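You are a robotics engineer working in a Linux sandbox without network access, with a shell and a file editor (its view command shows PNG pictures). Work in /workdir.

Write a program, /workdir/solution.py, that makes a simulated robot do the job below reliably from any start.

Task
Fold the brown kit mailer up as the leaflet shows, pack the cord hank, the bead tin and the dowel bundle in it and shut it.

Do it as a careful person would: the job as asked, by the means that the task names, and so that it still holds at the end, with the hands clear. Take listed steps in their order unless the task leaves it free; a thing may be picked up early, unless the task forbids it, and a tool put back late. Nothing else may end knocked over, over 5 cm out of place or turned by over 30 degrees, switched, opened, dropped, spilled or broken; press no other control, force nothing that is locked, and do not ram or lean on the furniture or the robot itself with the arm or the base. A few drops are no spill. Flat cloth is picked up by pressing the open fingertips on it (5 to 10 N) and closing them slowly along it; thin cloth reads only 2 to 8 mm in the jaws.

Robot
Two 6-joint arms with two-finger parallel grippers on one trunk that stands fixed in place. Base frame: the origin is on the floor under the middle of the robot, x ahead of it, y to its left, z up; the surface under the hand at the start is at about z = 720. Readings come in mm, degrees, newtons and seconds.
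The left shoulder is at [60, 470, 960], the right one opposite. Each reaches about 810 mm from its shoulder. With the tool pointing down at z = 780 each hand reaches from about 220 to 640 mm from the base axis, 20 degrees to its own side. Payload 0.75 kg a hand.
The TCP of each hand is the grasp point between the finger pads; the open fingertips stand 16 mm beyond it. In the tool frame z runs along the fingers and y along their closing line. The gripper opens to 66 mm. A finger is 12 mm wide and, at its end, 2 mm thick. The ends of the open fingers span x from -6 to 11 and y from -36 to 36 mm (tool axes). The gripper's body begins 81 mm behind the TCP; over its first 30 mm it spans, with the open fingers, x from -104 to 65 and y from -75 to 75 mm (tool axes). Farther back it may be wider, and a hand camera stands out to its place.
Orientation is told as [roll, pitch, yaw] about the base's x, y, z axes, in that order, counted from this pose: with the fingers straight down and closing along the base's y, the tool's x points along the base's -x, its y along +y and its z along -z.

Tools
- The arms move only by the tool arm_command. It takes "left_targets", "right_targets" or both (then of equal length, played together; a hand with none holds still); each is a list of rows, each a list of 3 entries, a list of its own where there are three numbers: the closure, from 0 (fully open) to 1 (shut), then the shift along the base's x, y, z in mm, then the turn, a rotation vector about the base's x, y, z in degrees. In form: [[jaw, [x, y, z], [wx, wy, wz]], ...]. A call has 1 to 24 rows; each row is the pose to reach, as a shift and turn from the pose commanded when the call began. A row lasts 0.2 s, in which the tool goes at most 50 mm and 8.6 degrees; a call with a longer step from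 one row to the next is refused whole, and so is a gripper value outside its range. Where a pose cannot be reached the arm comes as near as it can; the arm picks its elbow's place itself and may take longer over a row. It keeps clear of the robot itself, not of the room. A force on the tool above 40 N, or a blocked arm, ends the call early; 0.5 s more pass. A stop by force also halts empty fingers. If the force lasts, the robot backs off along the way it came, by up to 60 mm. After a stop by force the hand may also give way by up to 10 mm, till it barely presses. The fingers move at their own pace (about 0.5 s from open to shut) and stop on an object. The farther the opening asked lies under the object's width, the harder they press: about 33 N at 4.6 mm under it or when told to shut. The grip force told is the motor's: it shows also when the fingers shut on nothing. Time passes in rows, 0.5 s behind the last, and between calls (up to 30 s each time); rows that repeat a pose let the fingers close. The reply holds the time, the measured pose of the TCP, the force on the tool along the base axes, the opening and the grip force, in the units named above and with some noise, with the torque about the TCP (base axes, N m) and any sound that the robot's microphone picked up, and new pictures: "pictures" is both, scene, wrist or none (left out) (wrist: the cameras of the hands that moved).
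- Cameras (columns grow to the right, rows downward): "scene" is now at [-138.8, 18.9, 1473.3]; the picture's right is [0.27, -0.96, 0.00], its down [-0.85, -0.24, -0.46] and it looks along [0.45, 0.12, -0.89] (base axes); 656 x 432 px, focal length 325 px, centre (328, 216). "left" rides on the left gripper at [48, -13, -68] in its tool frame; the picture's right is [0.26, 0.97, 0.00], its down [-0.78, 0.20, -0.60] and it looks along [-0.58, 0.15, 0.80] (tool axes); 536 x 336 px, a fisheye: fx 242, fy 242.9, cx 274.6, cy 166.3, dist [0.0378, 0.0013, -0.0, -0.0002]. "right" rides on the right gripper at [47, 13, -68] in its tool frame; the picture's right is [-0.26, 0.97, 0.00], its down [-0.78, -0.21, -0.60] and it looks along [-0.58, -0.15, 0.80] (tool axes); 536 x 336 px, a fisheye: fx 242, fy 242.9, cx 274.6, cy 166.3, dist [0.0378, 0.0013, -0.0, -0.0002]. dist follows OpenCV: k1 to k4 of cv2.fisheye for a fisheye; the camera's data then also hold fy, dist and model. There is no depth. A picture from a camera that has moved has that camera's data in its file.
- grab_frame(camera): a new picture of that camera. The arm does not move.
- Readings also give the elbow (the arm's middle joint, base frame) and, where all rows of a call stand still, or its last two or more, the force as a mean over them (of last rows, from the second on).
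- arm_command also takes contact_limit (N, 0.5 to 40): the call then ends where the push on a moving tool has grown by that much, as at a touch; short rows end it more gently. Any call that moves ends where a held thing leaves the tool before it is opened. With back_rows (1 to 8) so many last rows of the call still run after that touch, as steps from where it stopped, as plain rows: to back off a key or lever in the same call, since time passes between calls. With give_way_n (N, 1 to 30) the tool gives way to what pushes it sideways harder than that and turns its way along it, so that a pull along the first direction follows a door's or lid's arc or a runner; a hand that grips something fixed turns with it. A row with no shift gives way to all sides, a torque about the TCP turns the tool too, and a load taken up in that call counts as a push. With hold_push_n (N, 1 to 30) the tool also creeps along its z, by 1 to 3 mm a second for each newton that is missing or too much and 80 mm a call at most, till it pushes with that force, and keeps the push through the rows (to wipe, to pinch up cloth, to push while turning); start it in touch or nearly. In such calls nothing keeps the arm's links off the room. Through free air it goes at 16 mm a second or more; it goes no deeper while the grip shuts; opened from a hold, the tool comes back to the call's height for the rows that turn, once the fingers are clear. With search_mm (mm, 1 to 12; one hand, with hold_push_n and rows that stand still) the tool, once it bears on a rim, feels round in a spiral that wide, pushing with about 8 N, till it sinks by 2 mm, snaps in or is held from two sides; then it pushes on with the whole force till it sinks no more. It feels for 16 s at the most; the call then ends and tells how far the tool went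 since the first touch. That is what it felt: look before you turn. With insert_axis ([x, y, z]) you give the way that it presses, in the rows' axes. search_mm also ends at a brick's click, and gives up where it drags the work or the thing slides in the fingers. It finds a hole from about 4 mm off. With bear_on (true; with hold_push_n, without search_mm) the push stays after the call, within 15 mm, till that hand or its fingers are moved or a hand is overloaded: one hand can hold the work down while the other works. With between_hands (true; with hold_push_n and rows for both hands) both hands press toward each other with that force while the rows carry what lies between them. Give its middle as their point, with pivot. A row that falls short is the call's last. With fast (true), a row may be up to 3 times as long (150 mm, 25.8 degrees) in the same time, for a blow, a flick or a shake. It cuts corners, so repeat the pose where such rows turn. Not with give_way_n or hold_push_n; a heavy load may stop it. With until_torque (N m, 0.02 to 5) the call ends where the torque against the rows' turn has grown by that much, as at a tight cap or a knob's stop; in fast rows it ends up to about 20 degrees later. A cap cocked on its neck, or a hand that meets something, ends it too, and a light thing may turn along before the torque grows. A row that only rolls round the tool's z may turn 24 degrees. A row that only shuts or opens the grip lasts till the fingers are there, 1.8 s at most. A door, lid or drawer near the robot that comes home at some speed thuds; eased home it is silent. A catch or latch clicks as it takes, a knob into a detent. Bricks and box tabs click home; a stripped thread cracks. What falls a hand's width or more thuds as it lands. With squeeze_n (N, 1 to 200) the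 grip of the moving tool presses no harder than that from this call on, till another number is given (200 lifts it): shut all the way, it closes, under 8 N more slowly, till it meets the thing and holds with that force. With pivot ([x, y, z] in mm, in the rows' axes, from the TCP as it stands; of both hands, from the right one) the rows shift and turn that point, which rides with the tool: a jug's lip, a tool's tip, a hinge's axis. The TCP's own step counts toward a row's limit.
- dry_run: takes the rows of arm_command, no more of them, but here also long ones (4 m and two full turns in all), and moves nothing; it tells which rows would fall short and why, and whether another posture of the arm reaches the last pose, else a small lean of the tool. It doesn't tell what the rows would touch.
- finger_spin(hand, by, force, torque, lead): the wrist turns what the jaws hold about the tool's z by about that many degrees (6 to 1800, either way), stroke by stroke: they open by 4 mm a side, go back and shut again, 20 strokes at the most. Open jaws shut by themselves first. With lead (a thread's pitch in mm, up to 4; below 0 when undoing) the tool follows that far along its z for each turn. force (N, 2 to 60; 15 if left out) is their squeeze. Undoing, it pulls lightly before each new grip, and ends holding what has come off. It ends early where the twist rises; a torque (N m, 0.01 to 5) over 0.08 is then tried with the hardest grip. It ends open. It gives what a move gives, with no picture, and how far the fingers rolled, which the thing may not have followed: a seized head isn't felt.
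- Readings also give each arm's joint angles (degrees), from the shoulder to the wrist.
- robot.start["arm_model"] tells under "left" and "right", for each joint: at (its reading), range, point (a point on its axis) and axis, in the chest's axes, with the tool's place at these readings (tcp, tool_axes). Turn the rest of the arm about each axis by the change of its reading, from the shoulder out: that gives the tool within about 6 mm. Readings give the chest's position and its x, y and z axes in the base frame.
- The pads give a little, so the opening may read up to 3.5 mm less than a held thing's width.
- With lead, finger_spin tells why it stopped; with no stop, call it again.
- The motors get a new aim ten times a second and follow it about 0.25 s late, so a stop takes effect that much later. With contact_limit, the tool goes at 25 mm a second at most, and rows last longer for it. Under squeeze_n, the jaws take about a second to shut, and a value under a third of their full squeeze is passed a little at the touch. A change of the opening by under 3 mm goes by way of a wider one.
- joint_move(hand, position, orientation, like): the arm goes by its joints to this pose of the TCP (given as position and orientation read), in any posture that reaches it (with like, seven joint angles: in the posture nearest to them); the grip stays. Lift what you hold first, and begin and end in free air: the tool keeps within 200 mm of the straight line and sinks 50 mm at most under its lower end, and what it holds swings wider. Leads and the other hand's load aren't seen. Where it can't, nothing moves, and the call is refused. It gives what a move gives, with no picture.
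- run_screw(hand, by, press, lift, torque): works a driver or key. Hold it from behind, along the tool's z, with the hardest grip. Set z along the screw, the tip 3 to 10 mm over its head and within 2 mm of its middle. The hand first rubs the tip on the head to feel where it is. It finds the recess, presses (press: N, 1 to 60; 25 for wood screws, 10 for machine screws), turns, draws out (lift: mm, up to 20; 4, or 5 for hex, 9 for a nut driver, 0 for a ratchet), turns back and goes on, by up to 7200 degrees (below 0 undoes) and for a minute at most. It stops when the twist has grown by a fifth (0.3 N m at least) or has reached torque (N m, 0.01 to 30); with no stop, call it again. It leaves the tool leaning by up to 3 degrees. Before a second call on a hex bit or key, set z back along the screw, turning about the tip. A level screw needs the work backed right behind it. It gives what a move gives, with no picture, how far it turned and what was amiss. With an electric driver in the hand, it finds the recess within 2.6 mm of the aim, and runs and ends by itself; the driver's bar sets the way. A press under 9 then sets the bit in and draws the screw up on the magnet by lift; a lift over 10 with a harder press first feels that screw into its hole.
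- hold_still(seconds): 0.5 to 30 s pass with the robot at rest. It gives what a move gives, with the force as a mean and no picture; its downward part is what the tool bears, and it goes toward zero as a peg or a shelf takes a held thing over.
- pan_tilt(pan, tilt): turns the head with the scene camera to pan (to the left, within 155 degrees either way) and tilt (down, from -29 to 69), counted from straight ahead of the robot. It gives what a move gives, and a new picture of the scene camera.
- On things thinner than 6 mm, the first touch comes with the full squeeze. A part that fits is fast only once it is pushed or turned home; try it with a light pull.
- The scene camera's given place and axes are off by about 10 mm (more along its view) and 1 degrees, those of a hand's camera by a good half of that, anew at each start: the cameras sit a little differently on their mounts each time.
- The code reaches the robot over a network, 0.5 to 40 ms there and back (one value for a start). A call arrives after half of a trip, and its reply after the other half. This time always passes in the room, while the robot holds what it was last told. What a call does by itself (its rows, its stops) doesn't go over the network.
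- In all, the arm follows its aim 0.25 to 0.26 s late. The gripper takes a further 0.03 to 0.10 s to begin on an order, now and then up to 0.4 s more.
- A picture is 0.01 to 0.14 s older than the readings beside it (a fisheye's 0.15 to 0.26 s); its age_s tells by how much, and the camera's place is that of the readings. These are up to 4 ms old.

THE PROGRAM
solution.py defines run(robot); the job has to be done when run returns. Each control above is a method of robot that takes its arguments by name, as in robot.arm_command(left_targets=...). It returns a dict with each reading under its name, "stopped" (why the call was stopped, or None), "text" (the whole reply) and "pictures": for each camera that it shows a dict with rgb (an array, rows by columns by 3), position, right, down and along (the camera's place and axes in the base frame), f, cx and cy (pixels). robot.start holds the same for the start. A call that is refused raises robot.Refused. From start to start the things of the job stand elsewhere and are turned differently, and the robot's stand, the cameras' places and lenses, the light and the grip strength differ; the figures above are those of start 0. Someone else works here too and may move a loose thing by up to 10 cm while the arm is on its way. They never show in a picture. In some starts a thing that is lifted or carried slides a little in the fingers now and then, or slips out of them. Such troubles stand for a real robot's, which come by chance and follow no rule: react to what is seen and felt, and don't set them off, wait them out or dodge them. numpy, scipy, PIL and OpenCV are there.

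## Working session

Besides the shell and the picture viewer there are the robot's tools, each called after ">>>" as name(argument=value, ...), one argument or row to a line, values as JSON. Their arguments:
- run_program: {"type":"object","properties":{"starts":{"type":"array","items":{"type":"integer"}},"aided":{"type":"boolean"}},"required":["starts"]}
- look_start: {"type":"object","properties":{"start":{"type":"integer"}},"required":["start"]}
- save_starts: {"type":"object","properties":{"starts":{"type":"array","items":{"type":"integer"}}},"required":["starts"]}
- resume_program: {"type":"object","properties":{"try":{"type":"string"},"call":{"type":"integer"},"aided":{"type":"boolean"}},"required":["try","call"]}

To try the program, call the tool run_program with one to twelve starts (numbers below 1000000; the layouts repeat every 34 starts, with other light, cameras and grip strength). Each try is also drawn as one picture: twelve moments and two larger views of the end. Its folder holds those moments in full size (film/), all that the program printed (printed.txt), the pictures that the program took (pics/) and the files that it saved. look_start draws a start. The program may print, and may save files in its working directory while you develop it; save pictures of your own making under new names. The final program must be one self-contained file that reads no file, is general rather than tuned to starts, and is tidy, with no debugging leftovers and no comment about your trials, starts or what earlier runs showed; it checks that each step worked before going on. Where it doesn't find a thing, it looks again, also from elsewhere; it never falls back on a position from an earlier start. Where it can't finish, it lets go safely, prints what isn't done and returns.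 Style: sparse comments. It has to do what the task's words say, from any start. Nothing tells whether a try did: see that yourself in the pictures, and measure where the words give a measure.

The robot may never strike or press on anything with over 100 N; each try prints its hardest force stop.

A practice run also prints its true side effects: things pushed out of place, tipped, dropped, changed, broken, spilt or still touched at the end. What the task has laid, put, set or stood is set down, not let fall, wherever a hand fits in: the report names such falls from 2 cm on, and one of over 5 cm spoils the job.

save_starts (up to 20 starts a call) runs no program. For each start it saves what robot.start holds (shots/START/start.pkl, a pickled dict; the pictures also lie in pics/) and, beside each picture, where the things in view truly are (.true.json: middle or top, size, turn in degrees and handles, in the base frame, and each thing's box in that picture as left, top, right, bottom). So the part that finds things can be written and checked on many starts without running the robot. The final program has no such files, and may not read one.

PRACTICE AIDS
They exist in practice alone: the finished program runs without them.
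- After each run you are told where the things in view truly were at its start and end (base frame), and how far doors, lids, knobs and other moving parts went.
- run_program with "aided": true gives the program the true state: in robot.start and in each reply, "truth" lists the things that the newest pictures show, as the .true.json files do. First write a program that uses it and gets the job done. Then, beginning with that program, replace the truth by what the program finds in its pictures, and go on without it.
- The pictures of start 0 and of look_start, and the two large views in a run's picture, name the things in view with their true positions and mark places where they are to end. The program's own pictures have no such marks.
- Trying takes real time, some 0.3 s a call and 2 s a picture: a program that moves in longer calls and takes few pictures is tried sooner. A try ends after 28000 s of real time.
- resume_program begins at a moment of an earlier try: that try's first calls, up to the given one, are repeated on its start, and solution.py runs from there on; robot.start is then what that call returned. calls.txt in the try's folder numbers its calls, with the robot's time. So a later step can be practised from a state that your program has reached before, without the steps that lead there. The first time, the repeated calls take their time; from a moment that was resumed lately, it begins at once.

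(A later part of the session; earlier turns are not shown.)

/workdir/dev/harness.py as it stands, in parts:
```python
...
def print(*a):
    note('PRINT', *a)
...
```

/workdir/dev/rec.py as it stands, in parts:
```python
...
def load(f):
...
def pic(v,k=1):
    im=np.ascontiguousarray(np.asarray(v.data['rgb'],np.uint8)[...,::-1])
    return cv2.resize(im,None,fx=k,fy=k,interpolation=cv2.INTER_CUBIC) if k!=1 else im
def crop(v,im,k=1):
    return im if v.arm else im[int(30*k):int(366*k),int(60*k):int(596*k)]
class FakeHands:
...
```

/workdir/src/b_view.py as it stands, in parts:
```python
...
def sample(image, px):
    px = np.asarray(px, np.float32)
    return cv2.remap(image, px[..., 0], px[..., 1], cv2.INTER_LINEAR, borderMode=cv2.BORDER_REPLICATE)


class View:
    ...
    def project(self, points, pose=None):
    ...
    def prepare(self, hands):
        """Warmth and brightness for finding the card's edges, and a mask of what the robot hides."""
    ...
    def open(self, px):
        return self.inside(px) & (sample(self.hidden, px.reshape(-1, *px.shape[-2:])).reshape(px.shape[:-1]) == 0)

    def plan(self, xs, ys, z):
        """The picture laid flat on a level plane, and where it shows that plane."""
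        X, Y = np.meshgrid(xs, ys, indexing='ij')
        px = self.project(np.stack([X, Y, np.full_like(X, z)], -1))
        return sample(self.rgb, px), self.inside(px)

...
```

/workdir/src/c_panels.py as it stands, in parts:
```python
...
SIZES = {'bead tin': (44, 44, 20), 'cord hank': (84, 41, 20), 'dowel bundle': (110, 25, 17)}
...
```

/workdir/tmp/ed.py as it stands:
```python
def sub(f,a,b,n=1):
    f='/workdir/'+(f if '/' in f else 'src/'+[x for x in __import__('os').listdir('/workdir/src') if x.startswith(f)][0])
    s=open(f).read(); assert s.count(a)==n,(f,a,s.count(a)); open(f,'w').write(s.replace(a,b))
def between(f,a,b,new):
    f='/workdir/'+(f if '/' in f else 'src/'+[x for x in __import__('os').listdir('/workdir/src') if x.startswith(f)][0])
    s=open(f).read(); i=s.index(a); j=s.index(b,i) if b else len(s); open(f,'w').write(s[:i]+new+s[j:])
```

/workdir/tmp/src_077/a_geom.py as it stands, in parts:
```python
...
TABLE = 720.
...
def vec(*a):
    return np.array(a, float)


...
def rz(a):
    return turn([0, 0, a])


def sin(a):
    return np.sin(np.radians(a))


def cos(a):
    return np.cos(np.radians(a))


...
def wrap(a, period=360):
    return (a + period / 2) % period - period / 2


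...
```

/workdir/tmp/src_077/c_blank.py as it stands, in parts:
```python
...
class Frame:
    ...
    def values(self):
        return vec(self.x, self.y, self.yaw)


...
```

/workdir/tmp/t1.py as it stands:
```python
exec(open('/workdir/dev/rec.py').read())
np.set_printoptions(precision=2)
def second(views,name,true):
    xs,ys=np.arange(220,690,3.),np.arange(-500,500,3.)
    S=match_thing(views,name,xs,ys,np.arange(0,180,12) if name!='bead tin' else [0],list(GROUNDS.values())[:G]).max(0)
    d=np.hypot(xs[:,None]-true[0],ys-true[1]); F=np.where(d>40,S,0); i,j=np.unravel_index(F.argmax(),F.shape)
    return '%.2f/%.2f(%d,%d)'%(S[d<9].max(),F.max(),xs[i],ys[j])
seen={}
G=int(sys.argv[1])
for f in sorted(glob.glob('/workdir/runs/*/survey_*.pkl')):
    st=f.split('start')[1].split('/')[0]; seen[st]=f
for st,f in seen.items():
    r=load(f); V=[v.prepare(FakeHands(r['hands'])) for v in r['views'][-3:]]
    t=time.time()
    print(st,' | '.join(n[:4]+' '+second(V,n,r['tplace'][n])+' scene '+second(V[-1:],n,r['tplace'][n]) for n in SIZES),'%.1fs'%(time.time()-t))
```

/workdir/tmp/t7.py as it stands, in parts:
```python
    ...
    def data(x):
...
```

```bash
cd /workdir; cat > src/c_things.py <<'E'


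# ---------------------------------------------------------------- the things in pictures

# corner: radius of the outline's corners; band: width of the paper band; level: the height at which the outline shows;
# warmth: the range of the thing's own; contrast: how warmth and brightness count at its outline.
Looks = namedtuple('Looks', 'corner band level warmth contrast')
LOOKS = {'bead tin': Looks(22, 0, 20, (-2, .02), (-5, 4)), 'cord hank': Looks(14, 23, 15, (.42, 2), (4, 0)),
         'dowel bundle': Looks(2, 32, 12, (.14, .62), (4, 2))}


def features(name):
    """Groups of edge points (place, outward direction, contrast), all of which a match needs."""
    (length, width, _), looks = SIZES[name], LOOKS[name]
    a, b = length / 2 - looks.corner, width / 2 - looks.corner
    end = [(vec(a, b * np.sign(t)) + looks.corner * vec(cos(t), sin(t)), vec(cos(t), sin(t)))
           for t in ((0,) if b > looks.corner else range(-75, 76, 30))]
    end += [(vec(x, s * width / 2), vec(0, s)) for x in np.arange(looks.band / 2 + 6, a, 9) for s in (1, -1)]
    groups = [[(s * at, s * out, looks.contrast) for at, out in end] for s in (1, -1)]
    if looks.band:
        groups += [[(vec(s * looks.band / 2, y * width), vec(-s, 0), (3, -2)) for y in (-.27, 0, .27)] for s in (1, -1)]
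    return groups


def match_thing(views, name, xs, ys, yaws):
    """For each turn and place, how like the thing the pictures are there, from 0 to 1."""
    cell, looks, groups = xs[1] - xs[0], LOOKS[name], features(name)
    m, apart = int(SIZES[name][0] / 2 / cell) + 6, 1.5 * cell + 1.5
    X, Y = np.meshgrid(*(a[0] + cell * np.arange(-m, len(a) + m) for a in (xs, ys)), indexing='ij')
    points = np.stack([X, Y, np.full_like(X, TABLE + looks.level)], -1)
    total, weights = np.zeros((2, len(groups), len(yaws), len(xs), len(ys)), np.float32)

    def at(image, offset):
        i, j = m + np.int32(np.round(offset / cell))
        return image[i:i + len(xs), j:j + len(ys)]

    for view in views:
        px, away = view.project(points), view.p - points
        warmth, light = cv2.split(cv2.GaussianBlur(sample(view.colours, px), (0, 0), .4 + .7 / cell))
        sharp = np.float32(view.open(px) * np.minimum(1, view.data['f'] * away[..., 2] / (away ** 2).sum(-1)))
        own = np.clip(.5 + np.minimum(warmth - looks.warmth[0], looks.warmth[1] - warmth) / .12, 0, 1)
        for k, yaw in enumerate(yaws if sharp.any() else ()):
            R = rz(yaw)[:2, :2]
            for g, group in enumerate(groups):
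                for place, out, (by_warmth, by_light) in group:
                    inner, outer = R @ (place - apart * out), R @ (place + apart * out)
                    fall = by_warmth * (at(warmth, inner) - at(warmth, outer)) + by_light * (at(light, inner) - at(light, outer))
                    weight = np.minimum(at(sharp, inner), at(sharp, outer)) / len(group)
                    total[g, k] += weight * np.tanh(fall) * at(own, inner)
                    weights[g, k] += weight
    return np.clip((total + .01) / (weights + .04), .02, 1).prod(0) ** (1 / len(groups))


def find_thing(views, name, low, high):
    """The best match for a thing within a rectangle of the table: how good it is, and its place."""
    def best(xs, ys, yaws):
        score = match_thing(views, name, xs, ys, yaws)
        k, i, j = np.unravel_index(score.argmax(), score.shape)
        return score[k, i, j], Frame(xs[i], ys[j], yaws[k])

    turns = LOOKS[name].band > 0
    score, place = best(*(np.arange(a, b, 3.) for a, b in zip(low, high)), np.arange(0, 180, 10) if turns else [0])
    near = np.arange(-7, 7.1, 1.)
    return score, best(place.x + near, place.y + near, place.yaw + np.arange(-9, 9.1, 1.5) if turns else [0])[1]
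E
sed -i 's/,list(GROUNDS.values())\[:G\]//; s/G=int(sys.argv\[1\])//; s/np.arange(0,180,12)/np.arange(0,180,10)/' tmp/t1.py; python3 tmp/t1.py
```

```text
15 bead 0.91/0.77(625,499) scene 0.89/0.57(592,-299) | cord 0.94/0.25(349,457) scene 0.89/0.36(337,457) | dowe 0.87/0.54(331,424) scene 0.78/0.49(328,421) 0.7s
30 bead 0.90/0.52(229,433) scene 0.72/0.52(682,346) | cord 0.81/0.25(220,-386) scene 0.63/0.25(220,-500) | dowe 0.69/0.38(289,460) scene 0.50/0.41(505,433) 0.6s
23 bead 0.93/0.50(547,448) scene 0.80/0.46(688,349) | cord 0.84/0.25(220,-377) scene 0.73/0.25(220,-500) | dowe 0.89/0.35(535,400) scene 0.80/0.34(541,400) 0.6s
7 bead 0.89/0.45(457,436) scene 0.65/0.46(625,325) | cord 0.80/0.25(220,-398) scene 0.78/0.25(220,-500) | dowe 0.90/0.50(454,229) scene 0.81/0.37(457,229) 0.6s
0 bead 0.87/0.52(241,331) scene 0.86/0.52(241,331) | cord 0.95/0.25(220,-353) scene 0.90/0.25(220,-500) | dowe 0.85/0.43(292,361) scene 0.78/0.36(289,358) 0.6s
11 bead 0.96/0.57(685,451) scene 0.86/0.52(607,316) | cord 0.93/0.25(220,-389) scene 0.84/0.25(220,-500) | dowe 0.90/0.38(259,418) scene 0.80/0.38(547,280) 0.6s
32 bead 0.87/0.42(649,-353) scene 0.70/0.25(226,286) | cord 0.77/0.42(388,424) scene 0.84/0.41(391,490) | dowe 0.85/0.35(409,424) scene 0.75/0.50(388,415) 0.6s
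4 bead 0.71/0.44(388,472) scene 0.70/0.44(577,412) | cord 0.86/0.33(226,-392) scene 0.79/0.25(220,-500) | dowe 0.75/0.47(424,475) scene 0.66/0.42(238,-434) 0.6s
9 bead 0.95/0.49(223,499) scene 0.87/0.41(340,415) | cord 0.93/0.25(220,-395) scene 0.87/0.27(355,346) | dowe 0.85/0.34(373,436) scene 0.81/0.38(379,436) 0.6s
```

```bash
cd /workdir; python3 - <<'E'
exec(open('/workdir/tmp/ed.py').read())
between('src/c_things.py','def features','def match_thing','''def features(name):
    """Groups of edge points (place, outward direction, contrast), all of which a match needs."""
    (length, width, _), looks = SIZES[name], LOOKS[name]
    if not looks.band:
        rim = [vec(cos(t), sin(t)) for t in range(0, 360, 18)]
        return [[(looks.corner * out, out, looks.contrast) for out in rim[k:k + 5]] for k in range(0, 20, 5)]
    a, b = length / 2 - looks.corner, width / 2 - looks.corner
    end = [(vec(a, b * np.sign(t)) + looks.corner * vec(cos(t), sin(t)), vec(cos(t), sin(t)))
           for t in ((0,) if b > looks.corner else range(-75, 76, 30))]
    end += [(vec(x, s * width / 2), vec(0, s)) for x in np.arange(looks.band / 2 + 6, a, 9) for s in (1, -1)]
    return ([[(s * at, s * out, looks.contrast) for at, out in end] for s in (1, -1)] +
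            [[(vec(s * looks.band / 2, y * width), vec(-s, 0), (3, -2)) for y in (-.27, 0, .27)] for s in (1, -1)])


''')
E
python3 tmp/t1.py
cat > tmp/t2.py <<'E'
exec(open('/workdir/dev/rec.py').read())
np.set_printoptions(precision=1)
res={n:[] for n in SIZES}; seen=set()
for f in sorted(glob.glob('/workdir/runs/*/thing_*.pkl')):
    r=load(f); n=r['name']; t=r['tplace'][n]; key=(f.split('start')[1].split('/')[0],n,tuple(np.round(t[:2]/20)))
    if key in seen: continue
    seen.add(key); V=[v.prepare(FakeHands(r['hands'])) for v in r['views']]
    c=r['places'][n][:2]; t0=time.time(); s,p=find_thing(V,n,c-130,c+130); e=p.values()-t; e[2]=wrap(e[2],180)*(n!='bead tin')
    e[:2]=e[:2]@rz(t[2])[:2,:2]
    print(f[14:],n[:4],'wrist' if V[0].arm else 'scene','%.2f'%s,e,'moved',t[:2]-c,'%.1f'%(time.time()-t0))
E
python3 tmp/t2.py
```

```text
15 bead 0.91/0.57(625,496) scene 0.89/0.52(592,-8) | cord 0.94/0.25(349,457) scene 0.89/0.36(337,457) | dowe 0.87/0.54(331,424) scene 0.78/0.49(328,421) 0.7s
30 bead 0.90/0.44(679,499) scene 0.73/0.47(688,346) | cord 0.81/0.25(220,-386) scene 0.63/0.25(220,-500) | dowe 0.69/0.38(289,460) scene 0.50/0.41(505,433) 0.6s
23 bead 0.93/0.38(541,451) scene 0.81/0.44(688,346) | cord 0.84/0.25(220,-377) scene 0.73/0.25(220,-500) | dowe 0.89/0.35(535,400) scene 0.80/0.34(541,400) 0.6s
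7 bead 0.89/0.37(679,412) scene 0.64/0.44(625,322) | cord 0.80/0.25(220,-398) scene 0.78/0.25(220,-500) | dowe 0.90/0.50(454,229) scene 0.81/0.37(457,229) 0.6s
0 bead 0.88/0.49(550,43) scene 0.87/0.49(550,43) | cord 0.95/0.25(220,-353) scene 0.90/0.25(220,-500) | dowe 0.85/0.43(292,361) scene 0.78/0.36(289,358) 0.6s
11 bead 0.96/0.58(682,451) scene 0.86/0.50(607,316) | cord 0.93/0.25(220,-389) scene 0.84/0.25(220,-500) | dowe 0.90/0.38(259,418) scene 0.80/0.38(547,280) 0.6s
32 bead 0.88/0.41(646,-356) scene 0.71/0.25(220,-500) | cord 0.77/0.42(388,424) scene 0.84/0.41(391,490) | dowe 0.85/0.35(409,424) scene 0.75/0.50(388,415) 0.6s
4 bead 0.71/0.42(391,472) scene 0.71/0.40(574,409) | cord 0.86/0.33(226,-392) scene 0.79/0.25(220,-500) | dowe 0.75/0.47(424,475) scene 0.66/0.42(238,-434) 0.6s
9 bead 0.95/0.39(226,496) scene 0.87/0.40(340,415) | cord 0.93/0.25(220,-395) scene 0.87/0.27(355,346) | dowe 0.85/0.34(373,436) scene 0.81/0.38(379,436) 0.6s
064_start15/thing_015.pkl cord wrist 0.97 [ 0.8  3.5 -3. ] moved [0. 0.] 0.0
064_start15/thing_031.pkl bead wrist 0.97 [-1.2 -1.6 -0. ] moved [0. 0.] 0.0
064_start30/thing_017.pkl dowe wrist 0.93 [2.2 3.6 0.5] moved [0. 0.] 0.0
067_start15/thing_023.pkl cord scene 0.86 [ 0.1  2.8 -6.9] moved [-75. -18.] 0.0
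067_start15/thing_036.pkl cord scene 0.84 [-17.   -2.7   5.1] moved [ -4. 110.] 0.0
067_start23/thing_014.pkl dowe wrist 0.93 [ 0.1  1.4 -0.6] moved [0. 0.] 0.0
067_start7/thing_015.pkl dowe wrist 0.91 [1.  0.  0.4] moved [0. 0.] 0.0
067_start7/thing_025.pkl cord wrist 0.79 [-2.9 -3.4 -0.1] moved [0. 0.] 0.0
068_start0/thing_014.pkl cord wrist 0.96 [2.2 0.4 0.2] moved [0. 0.] 0.0
068_start11/thing_014.pkl dowe wrist 0.91 [ 0.4  6.1 -1.3] moved [0. 0.] 0.0
072_start30/thing_031.pkl dowe scene 0.36 [-3.1  0.5 -0.3] moved [-3. 95.] 0.0
076_start0/thing_020.pkl cord wrist 0.96 [1.6 1.2 0.5] moved [0. 0.] 0.0
076_start11/thing_309.pkl bead wrist 0.46 [-0.1  9.1  0. ] moved [  9. -24.] 0.0
076_start11/thing_323.pkl cord wrist 0.97 [-1.9  1.1  0.3] moved [0. 0.] 0.0
076_start11/thing_336.pkl dowe wrist 0.93 [4.4 4.8 0.3] moved [ 7.5 26.8] 0.0
076_start7/thing_316.pkl bead wrist 0.97 [-0.7  5.  -0. ] moved [0. 0.] 0.0
076_start7/thing_329.pkl cord wrist 0.95 [-2.3  3.3  1.5] moved [ 12.4 -20.3] 0.0
076_start7/thing_343.pkl dowe wrist 0.90 [ 3.6 -2.6 -1.5] moved [ 1.4 15.7] 0.0
077_start0/thing_020.pkl dowe wrist 0.89 [-0.4 -4.   0.3] moved [0. 0.] 0.0
077_start0/thing_423.pkl bead wrist 0.97 [ 2.4 -1.8 -0. ] moved [0. 0.] 0.0
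077_start0/thing_437.pkl cord wrist 0.96 [ 2.4 -0.5  0.8] moved [-1.6 -1.4] 0.0
077_start0/thing_450.pkl dowe wrist 0.89 [-0.4 -5.6  0.3] moved [0.4 1.6] 0.0
077_start23/thing_030.pkl bead wrist 0.96 [ 2.  1. -0.] moved [0. 0.] 0.0
077_start23/thing_401.pkl bead wrist 0.97 [ 1.9  2.5 -0. ] moved [-2.1  1.6] 0.0
077_start23/thing_414.pkl cord wrist 0.97 [ 1.5  1.6 -1.1] moved [0. 0.] 0.0
077_start23/thing_429.pkl dowe wrist 0.92 [-5.1  3.6 -0.6] moved [-2.1 -0.4] 0.0
077_start32/thing_020.pkl cord wrist 0.97 [4.6 6.3 1.5] moved [0. 0.] 0.0
077_start32/thing_031.pkl bead wrist 0.96 [ 0.6 -2.9 -0. ] moved [0. 0.] 0.0
077_start4/thing_020.pkl cord wrist 0.97 [1.6 1.5 0.3] moved [0. 0.] 0.0
077_start4/thing_031.pkl bead wrist 0.94 [1.5 4.9 0. ] moved [0. 0.] 0.0
077_start4/thing_039.pkl bead scene 0.66 [-1.  -0.1 -0. ] moved [ 13. -70.] 0.0
077_start4/thing_392.pkl bead wrist 0.96 [ 0.4  4.3 -0. ] moved [0.2 2.2] 0.0
077_start4/thing_405.pkl cord wrist 0.96 [-0.3  3.2 -0.2] moved [3.2 0.2] 0.0
077_start4/thing_418.pkl dowe wrist 0.92 [-1.2  4.8 -0.2] moved [0. 0.] 0.0
078_start15/thing_332.pkl bead wrist 0.97 [ 1.  -4.2 -0. ] moved [-2.4 -0.4] 0.0
078_start15/thing_346.pkl cord wrist 0.96 [-0.3  4.5  0.5] moved [-1.4  1.6] 0.0
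078_start15/thing_359.pkl dowe wrist 0.94 [-3.9  5.9 -0.5] moved [0. 0.] 0.0
078_start30/thing_332.pkl bead wrist 0.97 [-0.9 -2.1  0. ] moved [0. 0.] 0.0
078_start30/thing_345.pkl cord wrist 0.97 [-0.4  1.4 -0.3] moved [0. 0.] 0.0
078_start30/thing_359.pkl dowe wrist 0.93 [3.2 3.5 0.2] moved [ 1.8 -0.3] 0.0
078_start32/thing_349.pkl bead wrist 0.96 [ 2.6 -7.3 -0. ] moved [-4.7 -0.1] 0.0
078_start32/thing_362.pkl cord wrist 0.96 [6.  5.6 0.4] moved [-5.7 -0.1] 0.0
078_start32/thing_375.pkl dowe wrist 0.89 [ 2.5 -4.4  1.4] moved [0. 0.] 0.0
078_start4/thing_336.pkl cord wrist 0.96 [ 0.3  4.  -0.3] moved [ 4.  -1.4] 0.0
078_start9/thing_019.pkl dowe wrist 0.93 [-0.3 -2.   0.5] moved [0. 0.] 0.0
078_start9/thing_317.pkl bead wrist 0.97 [ 6.2 -3.7  0. ] moved [0. 0.] 0.0
078_start9/thing_330.pkl cord wrist 0.92 [-3.2 -4.   0. ] moved [0. 0.] 0.0
078_start9/thing_343.pkl dowe wrist 0.93 [1.9 1.4 1. ] moved [-0.6  2.3] 0.0
```

```bash
cd /workdir; for r in 067_start15 072_start30 077_start4; do echo == $r; head -14 runs/$r/out.txt | cut -c1-260; done; grep -h "PRINT" runs/07[5-8]*/out.txt | cut -c1-150 | sort | uniq -c | sort -rn | head -40
```

```text
== 067_start15
== find the mailer and the things  call 0 clock 0 real 0
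calibrated [ 265.1 -135.1  -18.1] shift [ 2.1 -5.1 -0.1]
== clear the table  call 13 clock 40 real 59
 14 place cord hank [ 406.1  166.9 -134.1]
PRINT move the cord hank out of the way: the cord hank is not in the fingers
 22 true [ 265.1 -135.1  -18.1]  unseen: []
 23 place cord hank [ 331.1  148.9 -133.1]
 24 place cord hank [ 331.1  148.9 -133.1]
   !! 31 ['put:1188', 'park:1257', 'clear_table:1309'] ['stopped in row 3 (left hand): the force on the tool passed its limit at 47 N (the readings are from after the stop); the commanded pose is now the measured one']
PRINT move the cord hank out of the way: stopped in row 3 (left hand): the force on the tool passed its limit at 47 N (the readings are from after the stop); the commanded pose is now the measured one
 35 true [ 265.1 -135.1  -18.1]  unseen: []
 36 place cord hank [ 327.1  258.9 -179.1]
 38 place bead tin [482.1  16.9  37.9]
== raise the front and back walls  call 47 clock 100 real 134
== 072_start30
== find the mailer and the things  call 0 clock 0 real 0
calibrated [299.1 157.4 -32.7] shift [-0.9  0.4  0.3]
== clear the table  call 21 clock 55 real 44
 22 place dowel bundle [ 478.1 -192.6  166.3]
PRINT move the dowel bundle out of the way: the dowel bundle is not in the fingers
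 30 true [299.1 157.4 -32.7]  unseen: []
 31 place dowel bundle [475.1 -97.6 170.3]
 33 place dowel bundle [475.1 -97.6 170.3]
== raise the front and back walls  call 43 clock 104 real 73
 53 true [302.1  44.4  -5.7]  unseen: []
 63 true [307.1  24.4  -0.7]  unseen: []
 89 true [309.1  22.4  -0.7] B=33 Lid=8 rW=15 unseen: []
 99 true [401.1  21.4  -0.7]  unseen: []
115 true [399.1  21.4  -0.7] B=88 Lid=15 lBE=-12 rBE=-12 rW=-2 unseen: ['B']
== 077_start4
== find the mailer and the things  call 0 clock 0 real 0
calibrated [351.2   1.2   8.7] shift [ 3.2  3.2 -0.3]
pegs [430.2 320.2]
== clear the table  call 19 clock 41 real 39
 20 place cord hank [638.2 171.2  72.7]
 31 place bead tin [607.2 281.2  95.7]
PRINT move the bead tin out of the way: the bead tin is not in the fingers
 38 true [351.2   1.2   8.7]  unseen: []
 39 place bead tin [620.2 211.2  84.7]
 40 place bead tin [620.2 211.2  84.7]
== raise the front and back walls  call 49 clock 92 real 71
 59 true [348.2  -0.8   1.7]  unseen: []
 85 true [350.2  -2.8   1.7] B=34 Lid=8 rW=17 unseen: []
 95 true [399.2   2.2   0.7]  unseen: []
      8 PRINT lift the lid: a flap slid off the right fingertip
      4 PRINT roll the left wall: stopped in row 1 (left hand): the force on the tool passed its limit at 40 N (the readings are from after the stop); the com
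      4 PRINT fold the right wing: a place is out of the left hand's reach
      3 PRINT shut the lid: a place is out of the left hand's reach
      2 PRINT roll the left wall: stopped in row 3 (left hand): the force on the tool passed its limit at 42 N (the readings are from after the stop); the com
      2 PRINT roll the left wall: stopped in row 3 (left hand): the force on the tool passed its limit at 40 N (the readings are from after the stop); the com
      1 PRINT shut the lid: stopped in row 2 (left hand): the force on the tool passed its limit at 40 N (the readings are from after the stop); the commanded
      1 PRINT roll the right wall: stopped in row 4 (left hand): the force on the tool passed its limit at 40 N (the readings are from after the stop); the co
      1 PRINT roll the right wall: stopped in row 3 (left hand): the force on the tool passed its limit at 40 N (the readings are from after the stop); the co
      1 PRINT roll the left wall: stopped in row 4 (left hand): the force on the tool passed its limit at 40 N (the readings are from after the stop); the com
      1 PRINT move the bead tin out of the way: the bead tin is not in the fingers
      1 PRINT fold the left wing: a place is out of the left hand's reach
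```

```bash
cd /workdir; cat > tmp/t3.py <<'E'
import pickle,glob,numpy as np
np.set_printoptions(precision=0,suppress=True)
for f in sorted(glob.glob('/workdir/runs/0[67]*/log.pkl')):
    L=pickle.load(open(f,'rb')); last={}
    for e in L:
        for n,t in e['truth'].items():
            if n in('bead tin','cord hank','dowel bundle','brown kit mailer'):
                c=np.array(t['centre'])
                if n in last and np.linalg.norm((c-last[n][0])[:2])>28 and not any(w.split(':')[0] in('put','drag','carry') for w in e['where']+last[n][2]):
                    ws=[x for x in L if last[n][1]<x['n']<=e['n']]
                    if not any(w.split(':')[0] in('put','drag','carry') for x in ws for w in x['where']):
                        print(f[14:-8],n[:5],last[n][1],e['n'],last[n][0],c,[w.split(':')[0] for w in e['where'][:4]])
                last[n]=(c,e['n'],e['where'])
E
python3 tmp/t3.py | head -60
```

```text
Traceback (most recent call last):
  File "/workdir/tmp/t3.py", line 6, in <module>
    for n,t in e['truth'].items():
               ~^^^^^^^^^
TypeError: tuple indices must be integers or slices, not str
```

```bash
cd /workdir; python3 - <<'E'
exec(open('/workdir/tmp/ed.py').read())
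between('src/c_things.py','def find_thing',None,'''def find_thing(views, name, low, high):
    """The best match for a thing within a rectangle of the table: how good it is, and its place."""
    def best(xs, ys, yaws):
        score = match_thing(views, name, xs, ys, yaws)
        return score, np.stack(np.meshgrid(yaws, xs, ys, indexing='ij'), -1)[..., [1, 2, 0]]

    turns = LOOKS[name].band > 0
    score, places = best(*(np.arange(a, b, 3.) for a, b in zip(low, high)), np.arange(0, 180, 10) if turns else [0])
    (x, y, yaw), near = places[score == score.max()][0], np.arange(-8, 8.1, 1.)
    fine, places = best(x + near, y + near, yaw + 1.5 * near if turns else [0])
    return score.max(), Frame(*np.average(places.reshape(-1, 3), 0, np.exp((fine - fine.max()) / .015).ravel()))


def find_clutter(views, low, high):
    """Points of the table where something stands or lies, or where the table ends."""
    X, Y = np.meshgrid(*(np.arange(a, b, 4.) for a, b in zip(low, high)), indexing='ij')
    odd, bare, seen = np.zeros((3, *X.shape), bool)
    for view in views:
        px = view.project(np.stack([X, Y, np.full_like(X, TABLE + 6)], -1))
        r, g, b = np.log(sample(view.rgb, px) + 6).transpose(2, 0, 1)
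        green, shown = g - (r + b) / 2, view.open(px)
        odd |= shown & ((r - .4 * g - .6 * b > .13) | (green > .42))
        bare |= shown & ((g - r > .07) | (g > 5))
        seen |= shown
    taken = odd | seen & ~bare
    return np.c_[X[taken], Y[taken], np.full(taken.sum(), TABLE)]
''')
E
python3 tmp/t2.py | awk 'NR%4==0'
cat > tmp/t4.py <<'E'
exec(open('/workdir/dev/rec.py').read())
seen={}
for f in sorted(glob.glob('/workdir/runs/*/survey_*.pkl')): seen[f.split('start')[1].split('/')[0]]=f
ims=[]
for st,f in seen.items():
    r=load(f); V=[v.prepare(FakeHands(r['hands'])) for v in r['views'][-3:]]
    C=find_clutter(V,(215,-520),(690,520)); xs,ys=np.arange(690,215,-2.),np.arange(520,-520,-2.)
    im=np.uint8(V[-1].plan(xs,ys,TABLE+6)[0][...,::-1]).copy()
    for x,y,_ in C: im[min(int((690-x)/2),len(xs)-1),min(int((520-y)/2),len(ys)-1)]=(255,0,255)
    for s in (1,-1): cv2.rectangle(im,(int((520-170*s)/2),60),(int((520-430*s)/2),210),(0,255,255),1)
    ims.append(im)
cv2.imwrite('/workdir/tmp/v.png',np.vstack([np.hstack(ims[i:i+3]) for i in (0,3,6)]))
E
python3 tmp/t4.py
```

```text
067_start15/thing_023.pkl cord scene 0.86 [-0.1  3.1 -6.8] moved [-75. -18.] 0.0
067_start7/thing_025.pkl cord wrist 0.79 [-3.  -3.6  0.3] moved [0. 0.] 0.0
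076_start0/thing_020.pkl cord wrist 0.96 [1.1 1.  0.5] moved [0. 0.] 0.0
076_start7/thing_316.pkl bead wrist 0.97 [-0.1  5.  -0. ] moved [0. 0.] 0.0
077_start0/thing_423.pkl bead wrist 0.97 [ 1.9 -1.2 -0. ] moved [0. 0.] 0.0
077_start23/thing_401.pkl bead wrist 0.97 [ 1.7  1.9 -0. ] moved [-2.1  1.6] 0.0
077_start32/thing_031.pkl bead wrist 0.96 [ 1.2 -3.2 -0. ] moved [0. 0.] 0.0
077_start4/thing_392.pkl bead wrist 0.96 [ 0.6  4.2 -0. ] moved [0.2 2.2] 0.0
078_start15/thing_346.pkl cord wrist 0.96 [0.8 4.5 0.1] moved [-1.4  1.6] 0.0
078_start30/thing_359.pkl dowe wrist 0.93 [ 3.4  2.9 -0.3] moved [ 1.8 -0.3] 0.0
078_start4/thing_336.pkl cord wrist 0.96 [ 0.1  4.  -0.4] moved [ 4.  -1.4] 0.0
078_start9/thing_343.pkl dowe wrist 0.93 [ 1.5  1.4 -0.2] moved [-0.6  2.3] 0.0
```

View /workdir/tmp/v.png

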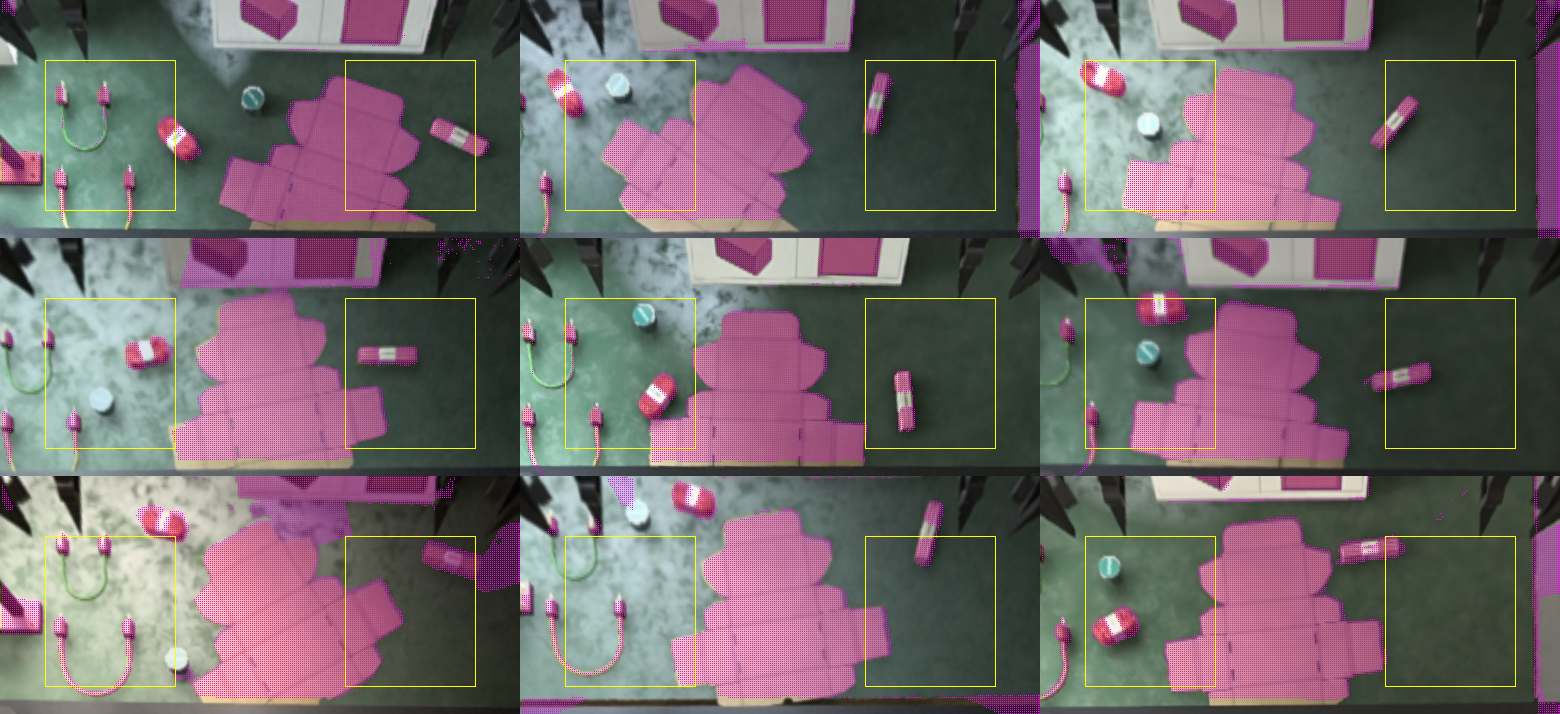

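```bash
cd /workdir; python3 - <<'E'
exec(open('/workdir/tmp/ed.py').read())
sub('src/c_things.py',"""        odd |= shown & ((r - .4 * g - .6 * b > .13) | (green > .42))
""","""        cord = cv2.morphologyEx(green, cv2.MORPH_TOPHAT, np.ones((5, 5))) > .11
        odd |= shown & ((r - .4 * g - .6 * b > .24) | cord & (g > 4.2))
""")
E
python3 tmp/t4.py
```

```text
(no output)
```

View /workdir/tmp/v.png

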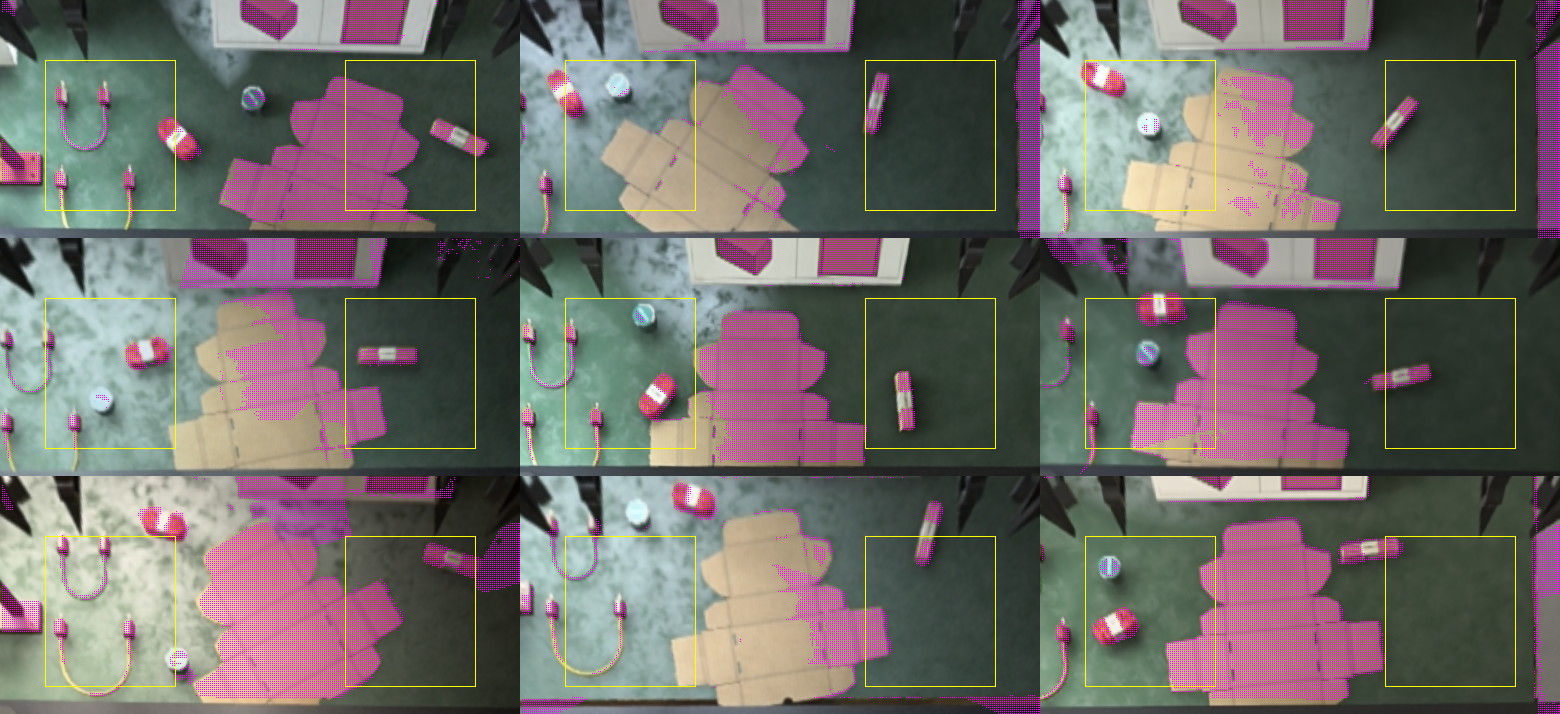

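```bash
cd /workdir; cat > tmp/t5.py <<'E'
exec(open('/workdir/dev/rec.py').read())
np.set_printoptions(precision=0)
ims=[]
for d in sorted(glob.glob('/workdir/runs/078_*')):
    th=sorted(glob.glob(d+'/thing_*.pkl'))[-3:]
    for tf in th:
        f=[g for g in sorted(glob.glob(d+'/box_*.pkl')) if g[-7:]>tf[-7:]][0]
        r=load(f); V=[v.prepare(FakeHands(r['hands'])) for v in r['views']]; b=r['tbox']; out=[]
        for n in SIZES:
            lo,hi=b[:2]-(50,85),b[:2]+(50,85); t=r['tplace'][n]; inside=(abs(t[:2]-b[:2])<(55,90)).all()
            s,p=find_thing(V,n,lo,hi); one=[find_thing([v],n,lo,hi)[0] for v in V]
            out.append('%s%s %.2f (%.2f %.2f %.2f) %s'%(n[:4],'+' if inside else '-',s,*one,p.values()[:2]-t[:2] if inside else ''))
        print(f[14:],' | '.join(out))
    ims.append(np.hstack([crop(v,pic(v)) for v in V]))
cv2.imwrite('/workdir/tmp/v.png',np.vstack(ims[:3]))
E
python3 tmp/t5.py
```

```text
078_start15/box_345.pkl bead+ 0.97 (0.93 0.95 0.90) [ 2. -0.] | cord- 0.18 (0.09 0.36 0.21)  | dowe- 0.29 (0.31 0.44 0.39) 
078_start15/box_358.pkl bead+ 0.98 (0.93 0.95 0.90) [ 2. -1.] | cord+ 0.81 (0.92 0.92 0.87) [-2. -2.] | dowe- 0.32 (0.33 0.45 0.40) 
078_start15/box_372.pkl bead+ 0.97 (0.93 0.95 0.90) [ 2. -2.] | cord+ 0.76 (0.92 0.91 0.87) [-3. -1.] | dowe+ 0.62 (0.82 0.83 0.59) [ 3. -4.]
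078_start23/box_383.pkl bead+ 0.95 (0.92 0.92 0.89) [ 3. -0.] | cord- 0.15 (0.10 0.25 0.26)  | dowe- 0.32 (0.32 0.39 0.40) 
078_start23/box_397.pkl bead+ 0.96 (0.93 0.92 0.89) [ 3. -0.] | cord+ 0.82 (0.93 0.89 0.86) [-2. -2.] | dowe- 0.32 (0.30 0.39 0.41) 
078_start23/box_410.pkl bead+ 0.96 (0.93 0.92 0.89) [ 3. -1.] | cord+ 0.81 (0.93 0.87 0.86) [-2. -4.] | dowe+ 0.72 (0.83 0.86 0.73) [0. 2.]
078_start30/box_344.pkl bead+ 0.97 (0.93 0.94 0.88) [-1. -0.] | cord- 0.16 (0.15 0.29 0.25)  | dowe- 0.25 (0.33 0.37 0.39) 
078_start30/box_357.pkl bead+ 0.97 (0.93 0.95 0.88) [-1. -0.] | cord+ 0.85 (0.93 0.89 0.82) [-5. -1.] | dowe- 0.28 (0.32 0.37 0.40) 
078_start30/box_372.pkl bead+ 0.97 (0.93 0.94 0.88) [1. 0.] | cord+ 0.84 (0.92 0.89 0.85) [-5. -0.] | dowe+ 0.65 (0.81 0.79 0.65) [-1.  1.]
078_start32/box_361.pkl bead+ 0.93 (0.92 0.91 0.86) [ 2. -0.] | cord- 0.18 (0.28 0.30 0.54)  | dowe- 0.33 (0.34 0.42 0.37) 
078_start32/box_374.pkl bead+ 0.93 (0.93 0.91 0.85) [ 2. -1.] | cord+ 0.86 (0.93 0.88 0.86) [-2. -4.] | dowe- 0.32 (0.35 0.42 0.38) 
078_start32/box_387.pkl bead+ 0.91 (0.93 0.87 0.82) [ 0. -2.] | cord+ 0.88 (0.92 0.90 0.84) [-3. -2.] | dowe+ 0.71 (0.87 0.84 0.69) [ 2. -2.]
078_start4/box_335.pkl bead+ 0.96 (0.93 0.93 0.89) [2. 1.] | cord- 0.27 (0.09 0.49 0.23)  | dowe- 0.32 (0.34 0.42 0.50) 
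078_start4/box_348.pkl bead+ 0.97 (0.93 0.94 0.89) [ 1. -0.] | cord+ 0.83 (0.93 0.88 0.86) [-2. -3.] | dowe- 0.34 (0.33 0.42 0.44) 
078_start4/box_362.pkl bead+ 0.97 (0.93 0.93 0.89) [1. 0.] | cord+ 0.88 (0.93 0.88 0.87) [-3. -2.] | dowe+ 0.66 (0.85 0.82 0.64) [0. 1.]
078_start9/box_329.pkl bead+ 0.98 (0.93 0.95 0.90) [1. 2.] | cord- 0.16 (0.29 0.18 0.38)  | dowe- 0.27 (0.39 0.37 0.39) 
078_start9/box_341.pkl bead+ 0.98 (0.93 0.95 0.90) [1. 1.] | cord+ 0.86 (0.93 0.91 0.87) [-4.  0.] | dowe- 0.27 (0.39 0.39 0.41) 
078_start9/box_355.pkl bead+ 0.98 (0.93 0.95 0.90) [1. 0.] | cord+ 0.86 (0.93 0.91 0.87) [-4. -0.] | dowe+ 0.69 (0.82 0.84 0.51) [ 2. -1.]
```

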